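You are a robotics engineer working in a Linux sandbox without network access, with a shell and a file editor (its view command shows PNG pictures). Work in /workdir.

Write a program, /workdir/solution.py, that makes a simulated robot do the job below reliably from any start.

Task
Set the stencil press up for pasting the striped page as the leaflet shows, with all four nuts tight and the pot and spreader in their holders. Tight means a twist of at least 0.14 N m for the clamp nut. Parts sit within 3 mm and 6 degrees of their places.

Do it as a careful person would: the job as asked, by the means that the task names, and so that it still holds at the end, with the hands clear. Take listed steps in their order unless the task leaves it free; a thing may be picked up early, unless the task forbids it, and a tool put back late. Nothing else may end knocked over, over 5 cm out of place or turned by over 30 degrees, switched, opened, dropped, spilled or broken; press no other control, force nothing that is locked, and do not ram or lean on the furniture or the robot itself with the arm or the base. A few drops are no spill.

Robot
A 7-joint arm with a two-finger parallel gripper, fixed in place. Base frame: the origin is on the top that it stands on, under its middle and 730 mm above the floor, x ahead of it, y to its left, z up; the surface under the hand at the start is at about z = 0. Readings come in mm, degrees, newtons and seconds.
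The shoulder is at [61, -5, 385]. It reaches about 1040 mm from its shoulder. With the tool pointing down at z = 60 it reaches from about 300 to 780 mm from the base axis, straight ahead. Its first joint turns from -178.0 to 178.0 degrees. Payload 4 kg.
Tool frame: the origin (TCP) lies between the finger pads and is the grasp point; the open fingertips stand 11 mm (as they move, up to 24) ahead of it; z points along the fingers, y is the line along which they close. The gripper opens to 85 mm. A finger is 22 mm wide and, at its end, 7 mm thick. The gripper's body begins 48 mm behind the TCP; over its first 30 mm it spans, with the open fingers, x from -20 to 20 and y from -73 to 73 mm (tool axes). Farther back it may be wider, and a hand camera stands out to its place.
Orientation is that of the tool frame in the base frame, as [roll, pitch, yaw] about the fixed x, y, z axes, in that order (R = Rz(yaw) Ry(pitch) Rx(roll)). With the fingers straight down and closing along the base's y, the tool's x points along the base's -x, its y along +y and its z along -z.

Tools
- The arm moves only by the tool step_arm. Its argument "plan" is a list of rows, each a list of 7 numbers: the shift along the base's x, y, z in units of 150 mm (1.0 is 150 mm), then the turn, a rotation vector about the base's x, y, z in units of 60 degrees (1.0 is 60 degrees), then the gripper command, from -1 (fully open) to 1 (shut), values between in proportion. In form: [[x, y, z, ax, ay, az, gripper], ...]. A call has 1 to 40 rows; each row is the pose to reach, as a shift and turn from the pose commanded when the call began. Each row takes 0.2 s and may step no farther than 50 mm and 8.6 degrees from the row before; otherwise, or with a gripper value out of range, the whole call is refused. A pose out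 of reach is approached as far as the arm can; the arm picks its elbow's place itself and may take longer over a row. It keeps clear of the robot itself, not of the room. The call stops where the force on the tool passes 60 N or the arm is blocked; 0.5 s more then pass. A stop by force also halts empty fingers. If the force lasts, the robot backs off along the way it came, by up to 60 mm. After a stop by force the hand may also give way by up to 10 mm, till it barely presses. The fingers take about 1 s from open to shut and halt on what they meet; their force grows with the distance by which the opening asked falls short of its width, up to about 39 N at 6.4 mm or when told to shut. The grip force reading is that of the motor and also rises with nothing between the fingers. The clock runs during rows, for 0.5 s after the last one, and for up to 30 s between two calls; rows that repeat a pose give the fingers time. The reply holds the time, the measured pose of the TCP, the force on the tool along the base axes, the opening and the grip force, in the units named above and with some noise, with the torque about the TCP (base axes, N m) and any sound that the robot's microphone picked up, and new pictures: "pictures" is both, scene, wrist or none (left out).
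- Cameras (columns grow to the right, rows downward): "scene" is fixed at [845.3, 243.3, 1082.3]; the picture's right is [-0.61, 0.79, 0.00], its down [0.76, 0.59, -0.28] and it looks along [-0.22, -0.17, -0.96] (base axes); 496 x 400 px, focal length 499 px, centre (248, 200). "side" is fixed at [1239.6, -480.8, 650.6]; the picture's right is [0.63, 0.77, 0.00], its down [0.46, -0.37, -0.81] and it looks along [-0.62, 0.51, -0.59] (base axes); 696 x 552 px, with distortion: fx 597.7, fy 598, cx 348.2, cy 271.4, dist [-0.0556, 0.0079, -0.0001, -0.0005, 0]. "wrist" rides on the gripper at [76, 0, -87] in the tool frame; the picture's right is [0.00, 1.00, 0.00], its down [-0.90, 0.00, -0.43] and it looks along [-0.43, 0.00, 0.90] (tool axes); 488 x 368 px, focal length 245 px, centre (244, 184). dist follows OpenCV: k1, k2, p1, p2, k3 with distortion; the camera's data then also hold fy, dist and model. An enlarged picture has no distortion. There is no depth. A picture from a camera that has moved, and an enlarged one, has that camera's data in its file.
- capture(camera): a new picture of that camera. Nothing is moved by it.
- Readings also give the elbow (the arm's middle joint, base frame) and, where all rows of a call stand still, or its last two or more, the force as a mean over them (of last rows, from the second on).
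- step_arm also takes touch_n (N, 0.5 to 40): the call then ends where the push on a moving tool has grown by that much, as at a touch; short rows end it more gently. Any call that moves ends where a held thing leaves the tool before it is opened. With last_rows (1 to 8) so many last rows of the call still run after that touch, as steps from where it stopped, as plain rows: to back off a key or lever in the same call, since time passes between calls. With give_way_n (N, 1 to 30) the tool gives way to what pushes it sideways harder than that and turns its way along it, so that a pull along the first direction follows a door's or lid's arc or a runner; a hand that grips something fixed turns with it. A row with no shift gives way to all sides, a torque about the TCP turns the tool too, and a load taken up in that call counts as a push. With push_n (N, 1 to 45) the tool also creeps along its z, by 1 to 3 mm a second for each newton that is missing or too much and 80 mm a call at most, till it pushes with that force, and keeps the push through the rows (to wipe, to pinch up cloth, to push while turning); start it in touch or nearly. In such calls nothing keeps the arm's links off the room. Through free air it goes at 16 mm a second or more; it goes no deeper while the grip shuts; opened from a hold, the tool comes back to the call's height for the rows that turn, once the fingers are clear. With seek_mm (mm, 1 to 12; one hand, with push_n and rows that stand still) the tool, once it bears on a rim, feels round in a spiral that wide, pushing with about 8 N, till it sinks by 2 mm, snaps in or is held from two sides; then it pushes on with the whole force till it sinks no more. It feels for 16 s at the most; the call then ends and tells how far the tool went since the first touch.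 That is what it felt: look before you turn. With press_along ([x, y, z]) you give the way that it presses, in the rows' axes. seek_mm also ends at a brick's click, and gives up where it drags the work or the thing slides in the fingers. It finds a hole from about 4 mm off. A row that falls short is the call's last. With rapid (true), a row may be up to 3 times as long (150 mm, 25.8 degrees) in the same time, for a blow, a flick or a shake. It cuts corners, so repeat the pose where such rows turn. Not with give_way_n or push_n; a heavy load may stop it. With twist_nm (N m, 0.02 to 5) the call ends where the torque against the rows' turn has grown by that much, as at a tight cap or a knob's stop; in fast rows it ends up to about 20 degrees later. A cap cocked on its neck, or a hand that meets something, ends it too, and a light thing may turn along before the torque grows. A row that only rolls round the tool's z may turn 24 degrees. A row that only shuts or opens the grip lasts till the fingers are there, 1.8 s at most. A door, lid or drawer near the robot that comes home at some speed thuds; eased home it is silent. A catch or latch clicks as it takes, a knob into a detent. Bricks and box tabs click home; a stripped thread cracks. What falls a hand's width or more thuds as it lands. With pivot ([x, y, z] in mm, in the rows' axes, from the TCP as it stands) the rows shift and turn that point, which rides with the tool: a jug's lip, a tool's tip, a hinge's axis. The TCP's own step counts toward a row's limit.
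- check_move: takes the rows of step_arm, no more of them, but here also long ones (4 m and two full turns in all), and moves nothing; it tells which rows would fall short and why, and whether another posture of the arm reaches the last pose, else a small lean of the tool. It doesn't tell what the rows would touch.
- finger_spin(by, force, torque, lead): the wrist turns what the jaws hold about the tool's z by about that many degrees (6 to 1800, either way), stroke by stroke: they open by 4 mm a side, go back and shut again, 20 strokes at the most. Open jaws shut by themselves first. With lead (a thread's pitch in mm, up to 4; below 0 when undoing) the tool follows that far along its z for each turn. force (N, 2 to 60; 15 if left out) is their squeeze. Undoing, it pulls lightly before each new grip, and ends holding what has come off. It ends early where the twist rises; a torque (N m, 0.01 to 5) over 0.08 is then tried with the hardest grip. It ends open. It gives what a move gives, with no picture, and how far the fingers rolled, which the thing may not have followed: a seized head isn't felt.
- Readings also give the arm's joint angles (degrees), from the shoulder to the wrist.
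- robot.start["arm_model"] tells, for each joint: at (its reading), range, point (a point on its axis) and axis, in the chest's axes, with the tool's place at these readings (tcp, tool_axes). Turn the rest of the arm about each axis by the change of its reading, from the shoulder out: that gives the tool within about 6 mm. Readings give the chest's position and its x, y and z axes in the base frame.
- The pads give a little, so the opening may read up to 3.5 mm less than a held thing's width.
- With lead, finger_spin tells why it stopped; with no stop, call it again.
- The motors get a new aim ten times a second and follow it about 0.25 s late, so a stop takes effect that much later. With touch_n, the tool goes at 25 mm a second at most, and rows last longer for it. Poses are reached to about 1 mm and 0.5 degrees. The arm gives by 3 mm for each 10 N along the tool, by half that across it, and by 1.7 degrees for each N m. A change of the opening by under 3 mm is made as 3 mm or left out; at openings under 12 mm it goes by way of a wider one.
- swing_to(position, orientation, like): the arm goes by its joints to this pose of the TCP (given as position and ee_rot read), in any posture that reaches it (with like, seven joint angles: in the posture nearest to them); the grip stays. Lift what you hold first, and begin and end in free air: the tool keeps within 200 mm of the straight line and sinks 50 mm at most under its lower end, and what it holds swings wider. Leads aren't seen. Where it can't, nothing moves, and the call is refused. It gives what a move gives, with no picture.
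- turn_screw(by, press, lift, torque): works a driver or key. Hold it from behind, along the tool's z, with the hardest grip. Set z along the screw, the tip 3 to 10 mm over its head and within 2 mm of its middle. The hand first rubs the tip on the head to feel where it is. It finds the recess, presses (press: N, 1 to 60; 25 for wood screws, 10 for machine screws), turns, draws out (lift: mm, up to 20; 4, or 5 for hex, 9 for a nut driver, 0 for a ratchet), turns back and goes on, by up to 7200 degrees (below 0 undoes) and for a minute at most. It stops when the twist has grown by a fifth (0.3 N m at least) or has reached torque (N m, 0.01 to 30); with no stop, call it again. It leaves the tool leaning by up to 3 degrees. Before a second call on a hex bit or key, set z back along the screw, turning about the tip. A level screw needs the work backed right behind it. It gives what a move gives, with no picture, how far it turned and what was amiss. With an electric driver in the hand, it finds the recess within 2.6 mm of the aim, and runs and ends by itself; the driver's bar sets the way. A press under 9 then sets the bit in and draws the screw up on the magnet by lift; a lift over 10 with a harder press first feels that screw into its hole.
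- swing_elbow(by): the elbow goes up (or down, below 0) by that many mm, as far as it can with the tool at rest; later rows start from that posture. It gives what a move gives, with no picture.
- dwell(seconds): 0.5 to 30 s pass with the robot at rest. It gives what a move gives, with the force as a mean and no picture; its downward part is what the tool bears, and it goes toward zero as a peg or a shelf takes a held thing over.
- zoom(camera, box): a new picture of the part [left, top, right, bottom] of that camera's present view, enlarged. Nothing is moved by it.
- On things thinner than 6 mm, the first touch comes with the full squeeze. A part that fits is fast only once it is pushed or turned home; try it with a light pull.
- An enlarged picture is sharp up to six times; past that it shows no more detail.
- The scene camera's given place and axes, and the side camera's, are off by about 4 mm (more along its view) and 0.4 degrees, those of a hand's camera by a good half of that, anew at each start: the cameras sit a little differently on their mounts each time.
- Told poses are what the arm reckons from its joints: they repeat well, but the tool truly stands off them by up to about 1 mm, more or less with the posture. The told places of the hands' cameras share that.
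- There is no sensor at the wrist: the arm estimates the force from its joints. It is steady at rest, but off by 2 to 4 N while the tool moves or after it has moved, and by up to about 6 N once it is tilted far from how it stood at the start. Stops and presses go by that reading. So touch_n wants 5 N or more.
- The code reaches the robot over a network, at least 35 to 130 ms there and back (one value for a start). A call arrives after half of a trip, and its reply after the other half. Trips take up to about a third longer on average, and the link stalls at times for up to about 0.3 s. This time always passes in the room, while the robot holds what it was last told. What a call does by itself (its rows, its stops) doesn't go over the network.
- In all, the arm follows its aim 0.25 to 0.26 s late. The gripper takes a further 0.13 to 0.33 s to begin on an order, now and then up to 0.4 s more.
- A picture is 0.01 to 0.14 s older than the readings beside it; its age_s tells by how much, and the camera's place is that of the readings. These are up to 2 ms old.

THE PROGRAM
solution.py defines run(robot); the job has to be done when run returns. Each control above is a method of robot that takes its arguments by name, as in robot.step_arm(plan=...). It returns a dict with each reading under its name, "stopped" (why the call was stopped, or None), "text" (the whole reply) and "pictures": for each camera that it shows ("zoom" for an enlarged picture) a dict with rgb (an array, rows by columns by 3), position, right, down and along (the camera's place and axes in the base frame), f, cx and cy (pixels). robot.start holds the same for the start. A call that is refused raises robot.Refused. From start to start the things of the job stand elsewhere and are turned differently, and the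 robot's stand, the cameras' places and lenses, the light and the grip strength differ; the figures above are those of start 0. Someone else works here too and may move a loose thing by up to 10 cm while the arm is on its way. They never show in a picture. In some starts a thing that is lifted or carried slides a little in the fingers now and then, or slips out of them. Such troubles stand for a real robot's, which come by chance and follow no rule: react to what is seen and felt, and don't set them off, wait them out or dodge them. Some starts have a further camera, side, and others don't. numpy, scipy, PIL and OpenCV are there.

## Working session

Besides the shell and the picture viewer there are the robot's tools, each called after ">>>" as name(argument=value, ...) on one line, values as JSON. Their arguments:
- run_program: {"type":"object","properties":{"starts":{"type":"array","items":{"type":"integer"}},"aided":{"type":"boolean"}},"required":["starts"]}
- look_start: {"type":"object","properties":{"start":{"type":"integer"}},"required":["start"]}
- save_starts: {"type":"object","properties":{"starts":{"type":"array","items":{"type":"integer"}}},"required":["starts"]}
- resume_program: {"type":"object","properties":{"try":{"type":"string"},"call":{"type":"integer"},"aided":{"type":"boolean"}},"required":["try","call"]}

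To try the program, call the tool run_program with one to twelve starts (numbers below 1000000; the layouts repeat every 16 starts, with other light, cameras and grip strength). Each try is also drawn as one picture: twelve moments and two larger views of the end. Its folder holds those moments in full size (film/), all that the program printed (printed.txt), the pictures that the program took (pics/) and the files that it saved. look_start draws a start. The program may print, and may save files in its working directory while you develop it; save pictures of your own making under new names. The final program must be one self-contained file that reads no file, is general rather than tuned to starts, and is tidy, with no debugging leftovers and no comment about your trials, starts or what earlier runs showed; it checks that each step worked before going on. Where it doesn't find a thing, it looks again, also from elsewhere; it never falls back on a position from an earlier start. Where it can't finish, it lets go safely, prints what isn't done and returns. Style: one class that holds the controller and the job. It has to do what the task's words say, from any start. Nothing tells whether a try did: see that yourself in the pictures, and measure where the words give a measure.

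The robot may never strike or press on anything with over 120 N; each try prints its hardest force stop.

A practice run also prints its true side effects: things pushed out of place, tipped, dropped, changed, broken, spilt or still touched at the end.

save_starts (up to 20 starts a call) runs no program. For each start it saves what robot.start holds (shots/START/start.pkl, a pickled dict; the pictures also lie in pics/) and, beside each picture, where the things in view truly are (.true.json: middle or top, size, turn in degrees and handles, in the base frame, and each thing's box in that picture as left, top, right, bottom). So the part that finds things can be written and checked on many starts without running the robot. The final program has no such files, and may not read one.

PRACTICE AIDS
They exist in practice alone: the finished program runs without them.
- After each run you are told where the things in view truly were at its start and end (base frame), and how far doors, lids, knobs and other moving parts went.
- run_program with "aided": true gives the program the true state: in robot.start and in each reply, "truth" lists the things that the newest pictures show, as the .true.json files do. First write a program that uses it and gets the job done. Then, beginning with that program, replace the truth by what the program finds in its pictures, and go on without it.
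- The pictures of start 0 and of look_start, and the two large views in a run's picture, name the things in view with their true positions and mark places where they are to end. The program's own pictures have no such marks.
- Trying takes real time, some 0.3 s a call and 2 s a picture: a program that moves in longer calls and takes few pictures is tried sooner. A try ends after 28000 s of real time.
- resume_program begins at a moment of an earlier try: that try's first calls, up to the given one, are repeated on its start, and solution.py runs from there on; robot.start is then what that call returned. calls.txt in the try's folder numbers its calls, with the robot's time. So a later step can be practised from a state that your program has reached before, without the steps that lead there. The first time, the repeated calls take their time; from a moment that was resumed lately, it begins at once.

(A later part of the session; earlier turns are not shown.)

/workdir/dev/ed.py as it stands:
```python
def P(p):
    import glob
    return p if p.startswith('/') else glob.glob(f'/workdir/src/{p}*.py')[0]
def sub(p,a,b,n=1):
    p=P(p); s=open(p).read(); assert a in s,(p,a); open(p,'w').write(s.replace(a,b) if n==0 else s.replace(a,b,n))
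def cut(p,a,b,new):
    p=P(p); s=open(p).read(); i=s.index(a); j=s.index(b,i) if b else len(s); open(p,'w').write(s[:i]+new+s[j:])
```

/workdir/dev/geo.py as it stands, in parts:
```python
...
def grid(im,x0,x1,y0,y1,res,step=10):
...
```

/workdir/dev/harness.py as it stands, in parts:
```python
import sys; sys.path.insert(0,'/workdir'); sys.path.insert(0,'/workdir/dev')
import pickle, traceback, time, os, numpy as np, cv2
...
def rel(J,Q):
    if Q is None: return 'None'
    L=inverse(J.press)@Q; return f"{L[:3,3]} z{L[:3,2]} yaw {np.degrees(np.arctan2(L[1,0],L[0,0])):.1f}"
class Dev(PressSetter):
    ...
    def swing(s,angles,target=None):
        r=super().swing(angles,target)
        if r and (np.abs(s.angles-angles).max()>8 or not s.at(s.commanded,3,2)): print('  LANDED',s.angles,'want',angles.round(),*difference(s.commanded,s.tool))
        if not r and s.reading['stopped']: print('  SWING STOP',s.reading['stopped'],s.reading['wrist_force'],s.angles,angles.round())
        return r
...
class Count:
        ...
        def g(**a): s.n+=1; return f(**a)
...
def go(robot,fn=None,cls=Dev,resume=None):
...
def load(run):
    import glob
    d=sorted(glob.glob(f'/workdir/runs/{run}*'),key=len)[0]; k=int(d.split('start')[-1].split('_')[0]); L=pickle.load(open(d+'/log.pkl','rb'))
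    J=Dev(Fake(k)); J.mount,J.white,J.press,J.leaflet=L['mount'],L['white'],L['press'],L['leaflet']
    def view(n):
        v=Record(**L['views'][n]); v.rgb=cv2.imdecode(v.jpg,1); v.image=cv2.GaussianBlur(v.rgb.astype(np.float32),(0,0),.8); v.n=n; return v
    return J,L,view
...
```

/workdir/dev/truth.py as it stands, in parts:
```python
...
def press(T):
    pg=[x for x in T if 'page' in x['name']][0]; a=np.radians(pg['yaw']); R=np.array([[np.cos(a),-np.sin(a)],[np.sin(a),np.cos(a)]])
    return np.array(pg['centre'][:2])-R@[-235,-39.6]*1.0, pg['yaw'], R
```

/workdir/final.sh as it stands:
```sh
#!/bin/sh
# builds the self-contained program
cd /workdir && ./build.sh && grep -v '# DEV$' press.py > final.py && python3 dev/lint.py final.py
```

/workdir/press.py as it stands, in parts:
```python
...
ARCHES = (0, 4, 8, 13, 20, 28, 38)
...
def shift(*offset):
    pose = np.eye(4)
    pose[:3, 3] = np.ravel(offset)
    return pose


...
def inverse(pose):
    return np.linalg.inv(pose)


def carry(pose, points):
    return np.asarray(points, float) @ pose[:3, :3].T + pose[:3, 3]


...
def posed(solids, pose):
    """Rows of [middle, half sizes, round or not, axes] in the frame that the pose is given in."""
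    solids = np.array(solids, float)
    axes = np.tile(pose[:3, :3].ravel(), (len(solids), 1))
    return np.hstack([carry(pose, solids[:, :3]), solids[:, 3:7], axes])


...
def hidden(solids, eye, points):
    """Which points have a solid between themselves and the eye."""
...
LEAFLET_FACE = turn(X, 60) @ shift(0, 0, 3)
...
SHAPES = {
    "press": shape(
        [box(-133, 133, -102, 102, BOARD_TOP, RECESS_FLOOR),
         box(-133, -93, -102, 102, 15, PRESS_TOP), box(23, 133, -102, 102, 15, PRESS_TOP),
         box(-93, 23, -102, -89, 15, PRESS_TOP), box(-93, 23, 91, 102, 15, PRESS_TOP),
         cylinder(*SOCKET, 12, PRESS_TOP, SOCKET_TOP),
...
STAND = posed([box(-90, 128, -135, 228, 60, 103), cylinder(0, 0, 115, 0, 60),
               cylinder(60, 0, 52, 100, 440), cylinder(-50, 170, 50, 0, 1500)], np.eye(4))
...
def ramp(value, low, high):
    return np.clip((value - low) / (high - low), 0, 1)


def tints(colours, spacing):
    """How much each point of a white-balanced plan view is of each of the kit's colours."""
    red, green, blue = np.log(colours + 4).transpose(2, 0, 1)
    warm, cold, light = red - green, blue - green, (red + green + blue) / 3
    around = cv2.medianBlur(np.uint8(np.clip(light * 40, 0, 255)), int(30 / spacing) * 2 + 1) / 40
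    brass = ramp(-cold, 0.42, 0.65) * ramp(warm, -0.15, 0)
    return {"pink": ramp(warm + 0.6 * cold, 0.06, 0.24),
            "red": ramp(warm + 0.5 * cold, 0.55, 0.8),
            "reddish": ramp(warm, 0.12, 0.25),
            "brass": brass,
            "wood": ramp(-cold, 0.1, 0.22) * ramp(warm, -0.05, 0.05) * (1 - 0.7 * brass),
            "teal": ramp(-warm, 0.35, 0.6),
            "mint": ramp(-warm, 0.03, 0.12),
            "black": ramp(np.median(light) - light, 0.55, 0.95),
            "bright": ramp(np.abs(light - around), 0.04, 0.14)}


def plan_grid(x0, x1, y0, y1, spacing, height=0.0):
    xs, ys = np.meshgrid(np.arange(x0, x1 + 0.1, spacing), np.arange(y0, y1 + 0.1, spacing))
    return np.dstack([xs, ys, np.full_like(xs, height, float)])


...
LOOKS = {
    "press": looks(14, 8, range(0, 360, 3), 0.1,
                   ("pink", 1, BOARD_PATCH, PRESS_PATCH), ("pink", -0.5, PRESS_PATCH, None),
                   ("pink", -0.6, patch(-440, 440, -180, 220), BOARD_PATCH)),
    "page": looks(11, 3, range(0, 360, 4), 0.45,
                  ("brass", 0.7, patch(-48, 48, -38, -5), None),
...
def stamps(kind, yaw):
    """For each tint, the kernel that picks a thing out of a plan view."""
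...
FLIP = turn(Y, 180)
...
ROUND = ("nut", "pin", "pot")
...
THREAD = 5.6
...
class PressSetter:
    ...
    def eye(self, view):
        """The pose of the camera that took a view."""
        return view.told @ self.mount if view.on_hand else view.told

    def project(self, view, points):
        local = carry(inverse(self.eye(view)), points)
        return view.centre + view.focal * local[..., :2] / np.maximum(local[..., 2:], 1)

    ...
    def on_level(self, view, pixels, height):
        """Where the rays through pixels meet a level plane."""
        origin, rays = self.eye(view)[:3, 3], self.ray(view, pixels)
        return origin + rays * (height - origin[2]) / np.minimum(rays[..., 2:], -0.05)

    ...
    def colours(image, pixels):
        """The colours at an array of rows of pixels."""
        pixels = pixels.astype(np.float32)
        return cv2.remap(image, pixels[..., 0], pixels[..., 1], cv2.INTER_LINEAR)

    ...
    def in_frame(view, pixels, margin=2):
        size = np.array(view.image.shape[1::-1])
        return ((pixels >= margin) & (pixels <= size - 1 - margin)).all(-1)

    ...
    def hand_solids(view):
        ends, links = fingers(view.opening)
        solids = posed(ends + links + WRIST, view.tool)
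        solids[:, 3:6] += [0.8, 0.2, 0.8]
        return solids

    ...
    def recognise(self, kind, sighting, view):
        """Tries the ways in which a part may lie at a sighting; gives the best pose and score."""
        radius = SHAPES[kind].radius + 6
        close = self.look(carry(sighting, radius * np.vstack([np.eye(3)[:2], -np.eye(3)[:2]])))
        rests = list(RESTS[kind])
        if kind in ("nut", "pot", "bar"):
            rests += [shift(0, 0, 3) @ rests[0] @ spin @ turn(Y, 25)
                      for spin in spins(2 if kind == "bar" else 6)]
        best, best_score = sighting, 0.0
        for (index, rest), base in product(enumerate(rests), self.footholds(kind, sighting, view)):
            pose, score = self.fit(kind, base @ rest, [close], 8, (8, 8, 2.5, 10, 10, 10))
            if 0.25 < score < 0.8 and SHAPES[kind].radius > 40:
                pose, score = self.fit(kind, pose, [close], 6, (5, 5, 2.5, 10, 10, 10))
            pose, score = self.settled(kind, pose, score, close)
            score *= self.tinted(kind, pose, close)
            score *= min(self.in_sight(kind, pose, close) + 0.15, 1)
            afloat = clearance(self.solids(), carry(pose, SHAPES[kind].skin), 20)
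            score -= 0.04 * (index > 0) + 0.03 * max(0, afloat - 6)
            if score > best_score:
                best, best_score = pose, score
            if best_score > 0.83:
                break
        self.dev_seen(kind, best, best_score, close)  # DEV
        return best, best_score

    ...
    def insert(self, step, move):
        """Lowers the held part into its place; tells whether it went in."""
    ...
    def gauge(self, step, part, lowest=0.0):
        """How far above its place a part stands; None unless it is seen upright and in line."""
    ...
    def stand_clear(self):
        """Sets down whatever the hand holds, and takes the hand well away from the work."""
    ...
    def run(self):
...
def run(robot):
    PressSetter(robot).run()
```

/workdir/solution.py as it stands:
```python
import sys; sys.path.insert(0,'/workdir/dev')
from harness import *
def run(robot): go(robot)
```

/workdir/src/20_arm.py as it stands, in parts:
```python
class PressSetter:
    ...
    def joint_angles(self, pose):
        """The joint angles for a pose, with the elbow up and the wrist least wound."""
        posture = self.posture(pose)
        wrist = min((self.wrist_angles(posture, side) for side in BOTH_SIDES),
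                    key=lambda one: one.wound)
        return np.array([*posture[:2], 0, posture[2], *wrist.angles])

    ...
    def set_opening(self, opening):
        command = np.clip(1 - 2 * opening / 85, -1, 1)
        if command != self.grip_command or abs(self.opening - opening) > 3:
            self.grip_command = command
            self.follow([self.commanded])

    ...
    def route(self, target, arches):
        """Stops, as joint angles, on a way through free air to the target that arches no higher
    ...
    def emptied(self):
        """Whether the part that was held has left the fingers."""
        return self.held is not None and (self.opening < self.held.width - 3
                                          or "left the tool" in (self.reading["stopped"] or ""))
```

View /workdir/tmp/v.png

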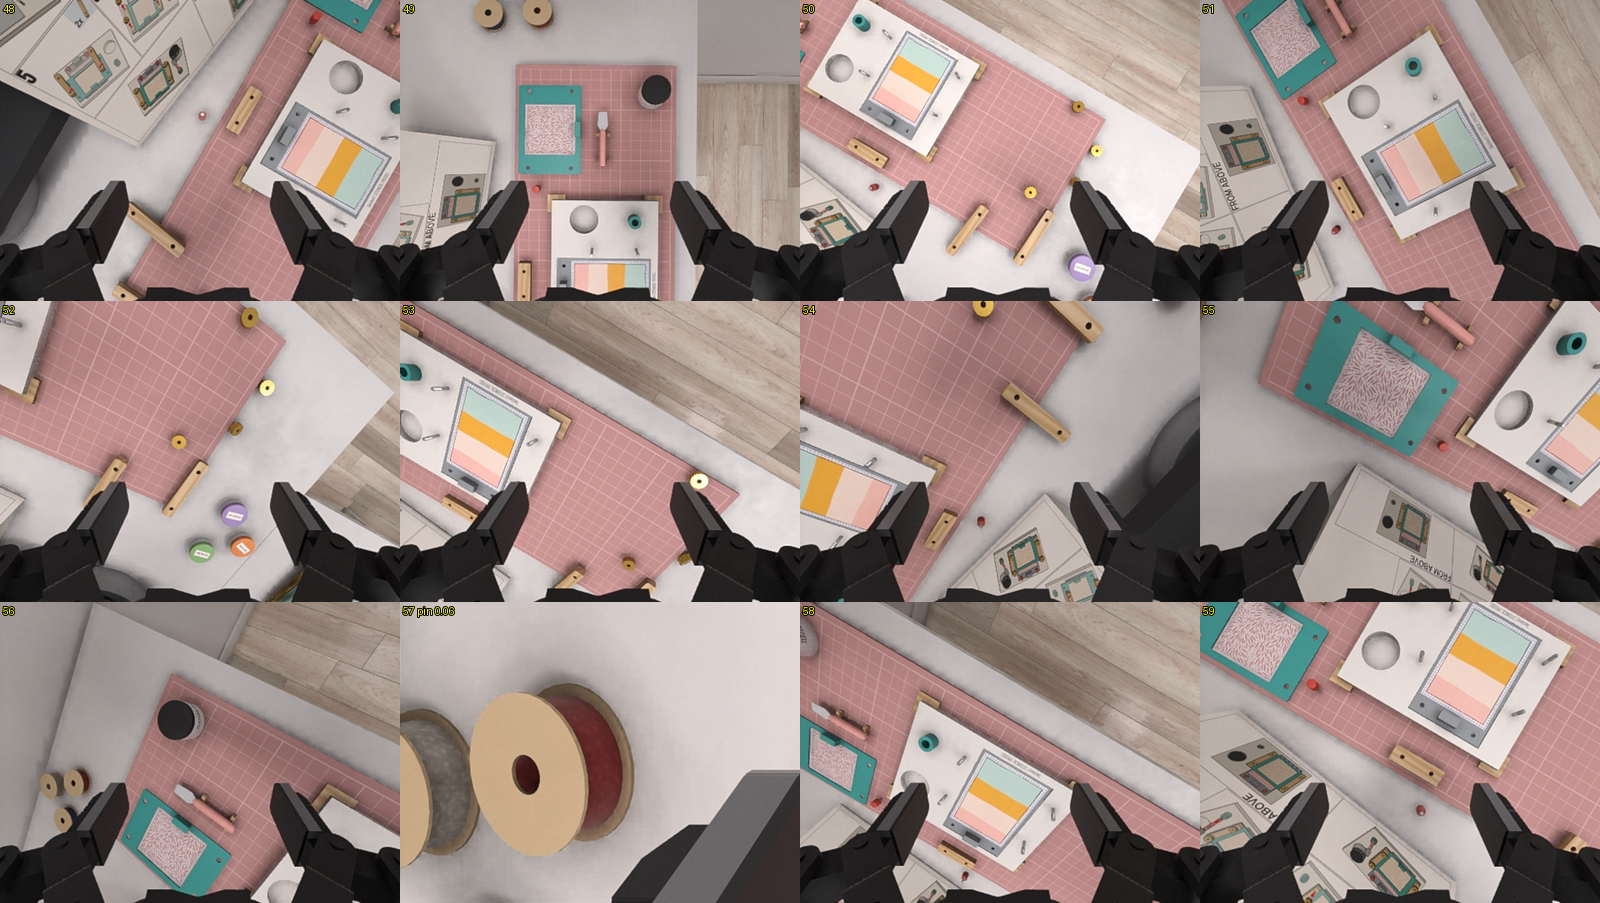

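```bash
cd /workdir && cat > tmp/t5.py <<'E'
import sys; sys.path.insert(0,'/workdir/dev')
from harness import *
J,L,view=load('025_start58')
pin=J.press@shift(-70.2,211,6)@FLIP
print('leaflet',rel(J,J.leaflet),J.white)
tiles=[]
for n in list(range(48,60))+list(range(77,89))+list(range(98,105)):
    v=view(n)
    if v.focal>300: continue
    J.parts=[Record(kind=k,pose=p) for k,p,h in v.parts]
    px=J.project(v,pin[:3,3]+[0,0,4])
    if not J.in_frame(v,px): continue
    look=LOOKS['pin']; grid=plan_grid(-130,-10,150,270,look.spacing,look.height); pix=J.project(v,carry(J.press,grid))
    col=np.float32(J.colours(v.image,pix)/J.white); T=tints(col,look.spacing)
    sc=sum(cv2.filter2D(np.float32(T[t]),-1,k,borderType=cv2.BORDER_CONSTANT) for t,k in stamps('pin',0).items())
    r,c=np.unravel_index(sc.argmax(),sc.shape); pt=carry(J.press,grid[r,c])[None]; eye=J.eye(v)[:3,3]
    R,G,B=np.log(col+4).transpose(2,0,1); red=R-G+.5*(B-G)
    print(n,f'{sc.max():.2f}',grid[r,c,:2],'hand',hidden(J.hand_solids(v),eye,pt),'stand',hidden(STAND,eye,pt),'leaf',hidden(posed(SHAPES["leaflet"].solids,J.leaflet@LEAFLET_FACE),eye,pt),'known',[p.kind for p in J.parts if p.kind in ROUND and hidden(posed(SHAPES[p.kind].solids,p.pose),eye,J.on_level(v,J.project(v,pt),0))[0]],'maxred',red.max().round(2),'board',np.median(red[:10]).round(2))
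    tiles.append(cv2.resize(np.hstack([np.clip(col,0,255),np.repeat(np.clip(red*300,0,255)[...,None],3,2)]).astype(np.uint8),None,fx=2,fy=2))
while len(tiles)%4: tiles.append(tiles[0]*0)
cv2.imwrite('tmp/v.png',np.vstack([np.hstack(tiles[i:i+4]) for i in range(0,len(tiles),4)])[...,::-1])
E
python3 tmp/t5.py
```

```text
leaflet [ 36.86 245.59  -0.  ] z[-0. -0.  1.] yaw -7.1 [1.03 0.99 0.98]
48 0.00 [-130.  150.] hand [False] stand [False] leaf [False] known [] maxred 0.44 board 0.12
50 0.25 [-79.  202.5] hand [False] stand [False] leaf [False] known [] maxred 0.77 board 0.05
51 0.23 [-68.5 198. ] hand [False] stand [False] leaf [False] known [] maxred 0.74 board 0.14
53 0.00 [-130.  150.] hand [ True] stand [False] leaf [False] known [] maxred 0.14 board 0.03
54 0.24 [-82. 204.] hand [False] stand [False] leaf [False] known [] maxred 0.78 board 0.04
55 0.00 [-130.  150.] hand [ True] stand [False] leaf [False] known [] maxred 0.28 board 0.16
58 0.18 [-68.5 187.5] hand [ True] stand [False] leaf [False] known [] maxred 0.73 board 0.04
59 0.06 [-67. 204.] hand [False] stand [False] leaf [False] known [] maxred 0.66 board 0.04
77 0.14 [-68.5 202.5] hand [False] stand [False] leaf [False] known [] maxred 0.73 board 0.06
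79 0.00 [-130.  150.] hand [False] stand [False] leaf [False] known [] maxred 0.28 board 0.04
80 0.29 [-68.5 199.5] hand [ True] stand [False] leaf [False] known [] maxred 0.75 board 0.13
82 0.29 [-77.5 190.5] hand [ True] stand [False] leaf [False] known [] maxred 0.78 board 0.06
83 0.24 [-82. 204.] hand [False] stand [False] leaf [False] known [] maxred 0.78 board 0.05
84 0.00 [-130.  150.] hand [ True] stand [False] leaf [False] known [] maxred 0.28 board 0.16
87 0.13 [-71.5 187.5] hand [ True] stand [False] leaf [False] known [] maxred 0.71 board 0.05
88 0.03 [-68.5 204. ] hand [False] stand [False] leaf [False] known [] maxred 0.64 board 0.04
98 0.14 [-68.5 202.5] hand [False] stand [False] leaf [False] known [] maxred 0.7 board 0.05
100 0.00 [-130.  150.] hand [False] stand [False] leaf [False] known [] maxred 0.26 board 0.04
101 0.32 [-70.  199.5] hand [ True] stand [False] leaf [False] known [] maxred 0.84 board 0.12
103 0.28 [-79. 189.] hand [ True] stand [False] leaf [False] known [] maxred 0.78 board 0.05
104 0.29 [-80.5 202.5] hand [False] stand [False] leaf [False] known [] maxred 0.76 board 0.05
```

View /workdir/tmp/v.png

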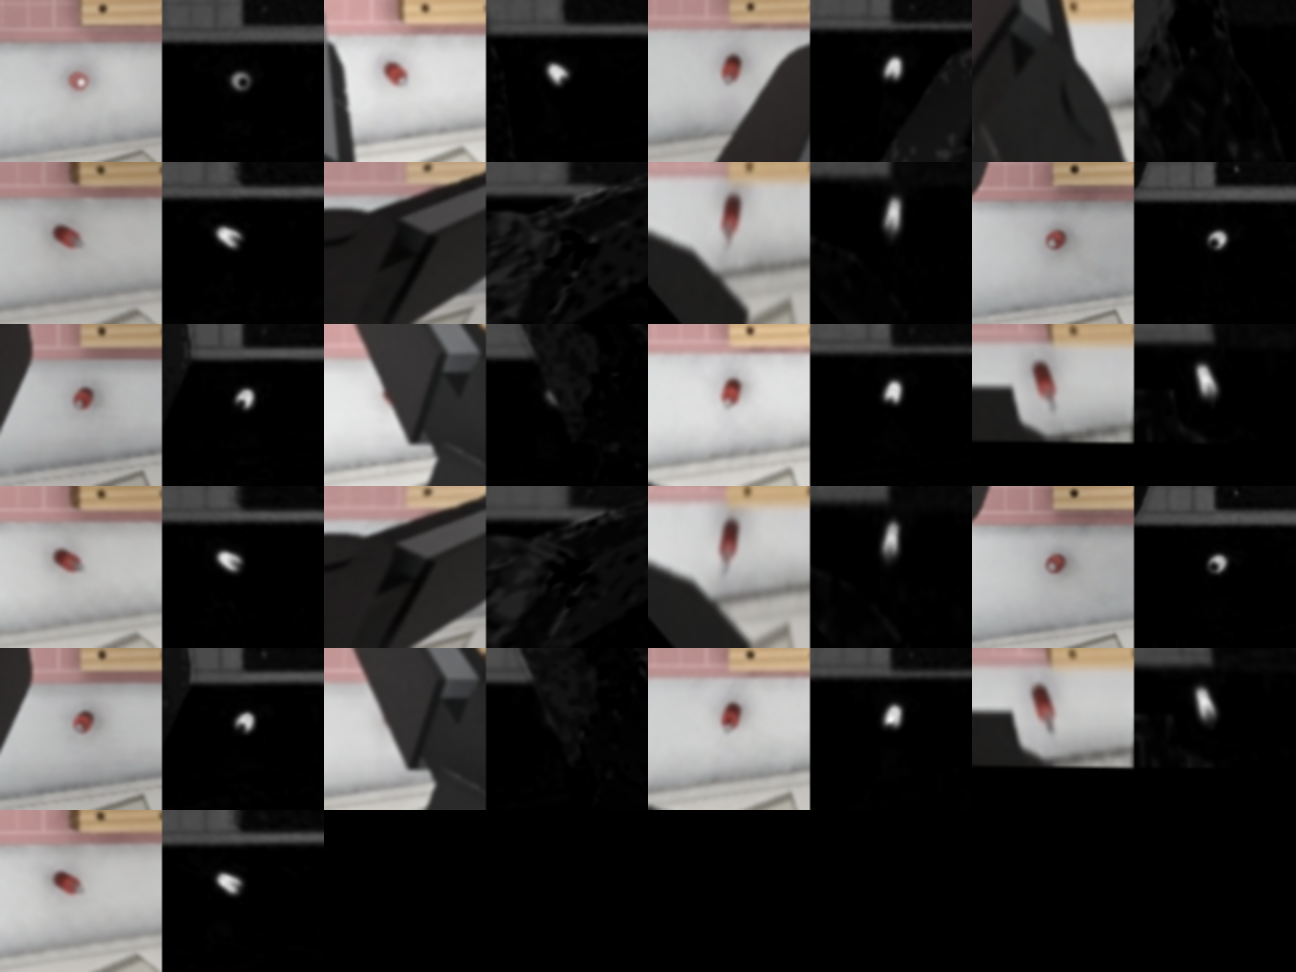

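```bash
cd /workdir && cat > tmp/t6.py <<'E'
import os; os.environ['OMP_NUM_THREADS']='1'
import sys,glob; sys.path.insert(0,'/workdir/dev')
from harness import *
from multiprocessing import Pool
def red_new(col,sp,lo,hi):
    R,G,B=np.log(col+4).transpose(2,0,1); red=R-G+.5*(B-G)
    med=cv2.medianBlur(np.uint8(np.clip(red*100+100,0,255)),int(30/sp)*2+1)/100-1
    return ramp(red-np.maximum(med,.1),lo,hi)
def one(run):
    J,L,view=load(run); out=[]; look=LOOKS['pin']; K=stamps('pin',0)['red']
    first=next((i for i,v in enumerate(L['views']) if any(k=='pin' for k,_,_ in v['parts'])),0)
    start=next((v['parts'] for v in L['views'] if sum(k=='pin' for k,_,_ in v['parts'])==2),[])
    for n in range(1,len(L['views'])):
        d=L['views'][n]
        if d['focal']>300 or not d['on_hand'] or d['opening']<80: continue
        v=view(n); parts=d['parts'] if sum(k=='pin' for k,_,_ in d['parts'])==2 else (start if n<40 else None)
        if parts is None: continue
        grid=plan_grid(-420,420,-200,290,look.spacing,look.height); pix=J.project(v,carry(J.press,grid)); valid=J.in_frame(v,pix)
        col=np.float32(J.colours(v.image,pix)/J.white); col[~valid]=np.median(col[valid].mean(1)); eye=J.eye(v)[:3,3]
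        screens=np.vstack([J.hand_solids(v),STAND,posed(SHAPES["leaflet"].solids,J.leaflet@LEAFLET_FACE)])
        maps=[tints(col,look.spacing)['red'],red_new(col,1.5,.12,.35),red_new(col,1.5,.15,.45)]
        row=[]
        for m in maps:
            sc=cv2.filter2D(np.float32(m*valid),-1,K,borderType=cv2.BORDER_CONSTANT)*valid; hits=[]
            for k,p,h in parts:
                if k!='pin' or h: continue
                px=J.project(v,p[:3,3])
                if not J.in_frame(v,px,8) or hidden(screens,eye,p[None,:3,3])[0] or np.linalg.norm(p[:3,3]-eye)>560: continue
                near=np.linalg.norm(pix-px,axis=2)<12
                if near.any(): hits.append((sc[near].max(),p[2,2]))
            for k,p,h in parts:
                if k=='pin': sc[np.linalg.norm(pix-J.project(v,p[:3,3]),axis=2)<16]=0
            fp=[]
            while sc.max()>.2 and len(fp)<8:
                r,c=np.unravel_index(sc.argmax(),sc.shape); g=grid[r,c]
                if not hidden(screens,eye,carry(J.press,g)[None])[0]: fp.append((sc.max(),g[0],g[1]))
                sc[np.linalg.norm(grid-g,axis=2)<17]=0
            row.append((hits,fp))
        out.append(row)
    return run,out
if __name__=='__main__':
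    runs=[os.path.basename(d) for d in sorted(glob.glob('/workdir/runs/02[35]_start*'))]
    with Pool(2) as p: R=p.map(one,runs,1)
    for m in range(3):
        H=np.array([h for _,o in R for row in o for h in row[m][0]]); F=[f for _,o in R for row in o for f in row[m][1]]; n=sum(len(o) for _,o in R)
        print(m,'views',n,'pins',len(H),'pct',np.percentile(H[:,0],[2,5,10,25,50]),'not upright',np.sort(H[H[:,1]<.5,0])[:12],'false>.25',sum(f[0]>.25 for f in F),'>.35',sum(f[0]>.35 for f in F))
        import collections; print('   ',collections.Counter((int(round(f[1]/40)*40),int(round(f[2]/40)*40)) for f in F if f[0]>.25).most_common(10))
E
timeout 570 python3 tmp/t6.py
```

```text
0 views 240 pins 218 pct [0.   0.   0.19 0.51 0.71] not upright [0.12 0.4  0.46 0.72 0.75 0.75] false>.25 6 >.35 6
    [((-160, 160), 5), ((-40, 200), 1)]
1 views 240 pins 218 pct [0.   0.   0.87 0.94 0.97] not upright [0.74 0.91 0.94 0.96 1.   1.  ] false>.25 23 >.35 13
    [((-160, 160), 5), ((-40, 200), 5), ((120, 0), 4), ((120, -40), 4), ((80, -80), 2), ((-80, 200), 1), ((0, -120), 1), ((160, -80), 1)]
2 views 240 pins 218 pct [0.   0.   0.67 0.89 0.94] not upright [0.63 0.86 0.92 0.94 0.96 1.  ] false>.25 12 >.35 11
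    [((-160, 160), 5), ((-40, 200), 5), ((-80, 200), 1), ((80, -80), 1)]
```

```bash
cd /workdir && python3 - <<'E'
import sys; sys.path.insert(0,'dev')
from ed import *
sub('15','''def tints(colours, spacing):''','''def above_surroundings(values, spacing, floor):
    """How far values from -1 to 5 stand above the median of those within 30 mm, or a floor."""
    levels = np.uint8(np.clip((values + 1) * 40 + 0.5, 0, 255))
    return values - np.maximum(cv2.medianBlur(levels, int(30 / spacing) * 2 + 1) / 40 - 1, floor)


def tints(colours, spacing):''')
sub('15','''    around = cv2.medianBlur(np.uint8(np.clip(light * 40, 0, 255)), int(30 / spacing) * 2 + 1) / 40
''','')
sub('15','''ramp(warm + 0.5 * cold, 0.55, 0.8),''','''ramp(above_surroundings(warm + 0.5 * cold, spacing, 0.1), 0.15, 0.45),''')
sub('15','''ramp(np.abs(light - around), 0.04, 0.14)}''','''ramp(np.abs(above_surroundings(light - 1, spacing, 0)), 0.04, 0.14)}''')
sub('40','''            score -= 0.04 * (index > 0) + 0.03 * max(0, afloat - 6)
''','''            score -= 0.04 * (index > 0) + 0.03 * max(0, afloat - 6) + 0.05 * max(0, -afloat - 1.5)
''')
E
./final.sh; cat > tmp/t7.py <<'E'
import os; os.environ['OMP_NUM_THREADS']='1'
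import sys,glob; sys.path.insert(0,'/workdir/dev')
from harness import *
from multiprocessing import Pool
KINDS=['nut','bar','pot','spreader','page','stencil','pin']
def one(run):
    J,L,view=load(run); out={k:[] for k in KINDS}
    n0=next((i for i,v in enumerate(L['views']) if len(v['parts'])==12),None)
    if n0 is None: return run,out
    parts=L['views'][n0]['parts']
    for n in range(5,n0):
        d=L['views'][n]
        if d['focal']>300 or not d['on_hand']: continue
        v=view(n); eye=J.eye(v)[:3,3]; screens=np.vstack([J.hand_solids(v),STAND,posed(SHAPES["leaflet"].solids,J.leaflet@LEAFLET_FACE)])
        for k,p,h in parts:
            sk=carry(p,SHAPES[k].skin[::5])
            if not J.in_frame(v,J.project(v,sk),4).all() or hidden(screens,eye,sk).any() or np.linalg.norm(p[:3,3]-eye)>560: continue
            look=LOOKS[k]; x,y,_=carry(inverse(J.press),p[:3,3]); grid=plan_grid(x-170,x+170,y-170,y+170,look.spacing,look.height); pix=J.project(v,carry(J.press,grid)); valid=J.in_frame(v,pix)
            col=np.float32(J.colours(v.image,pix)/J.white); col[~valid]=np.median(col[valid].mean(1)); T={t:np.float32(m*valid) for t,m in tints(col,look.spacing).items()}
            sc=np.max([sum(cv2.filter2D(T[t],-1,K,borderType=cv2.BORDER_CONSTANT) for t,K in stamps(k,yaw).items()) for yaw in look.yaws],0)
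            out[k].append((sc[np.linalg.norm(grid[...,:2]-[x,y],axis=2)<25].max(),run[4:],n))
    return run,out
if __name__=='__main__':
    runs=[os.path.basename(d) for d in sorted(glob.glob('/workdir/runs/02[0135]_start*'))]
    with Pool(2) as p: R=p.map(one,runs,1)
    for k in KINDS:
        H=sorted(h for _,o in R for h in o[k]); print(k,len(H),'least',LOOKS[k].least,np.percentile([h[0] for h in H],[2,5,10,25,50]),[(round(float(a),2),b,c) for a,b,c in H[:6]])
E
timeout 570 python3 tmp/t7.py
```

```text
triple blanks 0 lines 1866 prints 3
nut 375 least 0.25 [0.   0.   0.   0.13 0.7 ] [(0.0, 'start21', 5), (0.0, 'start21', 6), (0.0, 'start21', 28), (0.0, 'start21', 35), (0.0, 'start21', 35), (0.0, 'start21', 46)]
bar 148 least 0.35 [0.   0.05 0.15 0.91 0.96] [(0.0, 'start21', 51), (0.0, 'start21', 28), (0.0, 'start28', 48), (0.0, 'start28', 35), (0.0, 'start28', 60), (0.0, 'start21', 35)]
pot 44 least 0.25 [0.97 0.98 0.98 0.99 1.  ] [(0.96, 'start30', 6), (0.98, 'start60', 6), (0.98, 'start20', 6), (0.98, 'start28', 89), (0.98, 'start17', 6), (0.98, 'start48', 6)]
spreader 69 least 0.35 [1.01 1.01 1.02 1.03 1.05] [(1.0, 'start17', 43), (1.01, 'start59', 6), (1.01, 'start20', 6), (1.01, 'start20', 22), (1.01, 'start22', 33), (1.01, 'start39', 6)]
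page 51 least 0.45 [0.02 0.03 0.79 0.83 0.84] [(0.01, 'start28', 35), (0.02, 'start28', 48), (0.02, 'start22', 28), (0.03, 'start21', 46), (0.03, 'start21', 35), (0.79, 'start27', 33)]
stencil 13 least 0.35 [0.   0.   0.   0.   0.65] [(0.0, 'start28', 95), (0.0, 'start28', 35), (0.0, 'start28', 48), (0.0, 'start28', 107), (0.0, 'start21', 35), (0.63, 'start53', 6)]
pin 200 least 0.25 [0.   0.   0.   0.48 0.92] [(0.0, 'start21', 28), (0.0, 'start21', 46), (0.0, 'start21', 14), (0.0, 'start21', 35), (0.0, 'start21', 35), (0.0, 'start21', 51)]
```

```bash
cd /workdir && sed -i "s/n0=next((i for i,v in enumerate(L\['views'\]) if len(v\['parts'\])==12),None)/n0=next((i for i,v in enumerate(L['views']) if v['opening']<80),None)/" tmp/t7.py && sed -i "s/    parts=L\['views'\]\[n0\]\['parts'\]/    parts=L['views'][n0]['parts']\n    if len(parts)<12: print(run,'first survey found',sorted(k for k,_,_ in parts))/" tmp/t7.py && timeout 570 python3 tmp/t7.py
```

```text
020_start21 first survey found ['bar', 'bar', 'nut', 'nut', 'nut', 'page', 'pin', 'pin', 'pot', 'spreader', 'stencil']
020_start28 first survey found ['bar', 'bar', 'nut', 'nut', 'nut', 'page', 'pin', 'pin', 'pot', 'spreader', 'stencil']
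023_start22 first survey found ['bar', 'bar', 'nut', 'nut', 'nut', 'nut', 'page', 'pin', 'pot', 'spreader', 'stencil']
nut 310 least 0.25 [0.03 0.08 0.3  0.63 0.73] [(0.0, 'start56', 12), (0.0, 'start17', 29), (0.0, 'start33', 10), (0.01, 'start33', 27), (0.01, 'start20', 10), (0.03, 'start58', 34)]
bar 133 least 0.35 [0.86 0.9  0.92 0.94 0.97] [(0.8, 'start57', 25), (0.84, 'start58', 30), (0.84, 'start57', 13), (0.87, 'start25', 27), (0.89, 'start22', 11), (0.9, 'start41', 27)]
pot 41 least 0.25 [0.97 0.98 0.98 0.99 1.  ] [(0.96, 'start30', 6), (0.98, 'start60', 6), (0.98, 'start20', 6), (0.98, 'start17', 6), (0.98, 'start48', 6), (0.98, 'start53', 6)]
spreader 65 least 0.35 [1.01 1.01 1.02 1.03 1.05] [(1.0, 'start17', 43), (1.01, 'start59', 6), (1.01, 'start20', 6), (1.01, 'start20', 22), (1.01, 'start22', 33), (1.01, 'start39', 6)]
page 53 least 0.45 [0.81 0.82 0.82 0.84 0.84] [(0.79, 'start27', 33), (0.81, 'start57', 13), (0.82, 'start53', 12), (0.82, 'start19', 11), (0.82, 'start19', 11), (0.82, 'start60', 11)]
stencil 11 least 0.35 [0.63 0.64 0.65 0.71 0.78] [(0.63, 'start53', 6), (0.65, 'start22', 6), (0.67, 'start60', 34), (0.76, 'start56', 6), (0.78, 'start21', 6), (0.78, 'start38', 6)]
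pin 149 least 0.25 [0.65 0.75 0.82 0.89 0.93] [(0.58, 'start19', 6), (0.59, 'start19', 6), (0.64, 'start18', 5), (0.65, 'start59', 6), (0.67, 'start50', 5), (0.68, 'start60', 6)]
```

```bash
cd /workdir && cat > dev/drop.py <<'E'
import sys; sys.path.insert(0,'/workdir/dev')
from harness import *
class Drop(Dev):
    """practice only: lets each kind of part fall once on its way"""
    todo=None; low=.45
    def travel(s,target):
        if s.todo is None:
            s.rng=np.random.default_rng(int(abs(s.robot.start['pictures']['wrist']['rgb'].astype(int).sum()))%2**31)
            s.todo=['page','pin','stencil','bar','nut','nut','pot','spreader']
        if s.held is not None and s.held.kind in s.todo and np.linalg.norm(carry(inverse(s.press),target[:3,3])[:2])<150 and s.armed:
            stops=s.route(target,ARCHES)
            if stops is not None:
                s.todo.remove(s.held.kind); s.armed=False; c=[s.angles,*stops,s.joint_angles(target)]
                L=np.cumsum([0]+[np.abs(b-a).max() for a,b in zip(c,c[1:])]); u=s.rng.uniform(s.low,1)*L[-1]; k=int(np.searchsorted(L,u))
                for a in c[1:k]: s.swing(a)
                s.swing(c[k-1]+(c[k]-c[k-1])*(u-L[k-1])/(L[k]-L[k-1]))
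                if not s.emptied():
                    print('DROP',s.held.kind,rel(s,s.tool@s.held.in_hand),'t',s.reading['clock']); s.set_opening(s.held.width+14); s.set_opening(0)
                    if s.opening>3: print('  still held')
                return False
        return super().travel(target)
    def fasten(s,step,part):
        if part.kind=='nut': return s.gauge(step,part,-THREAD) is not None
        return super().fasten(step,part)
    def do(s,step):
        s.armed=True
        try: super().do(step)
        except RuntimeError as e:
            print('FAILED',step.kind,e); s.fails=getattr(s,'fails',[])+[step.kind]
            if s.held is not None: s.stand_clear()
            if step.kind in('page','stencil'): raise
def run(robot):
    def fn(J):
        J.run(); print('FAILS',getattr(J,'fails',[]),file=sys.__stdout__)
    go(robot,fn,Drop)
E
cp dev/drop.py solution.py
```

```text
(no output)
```

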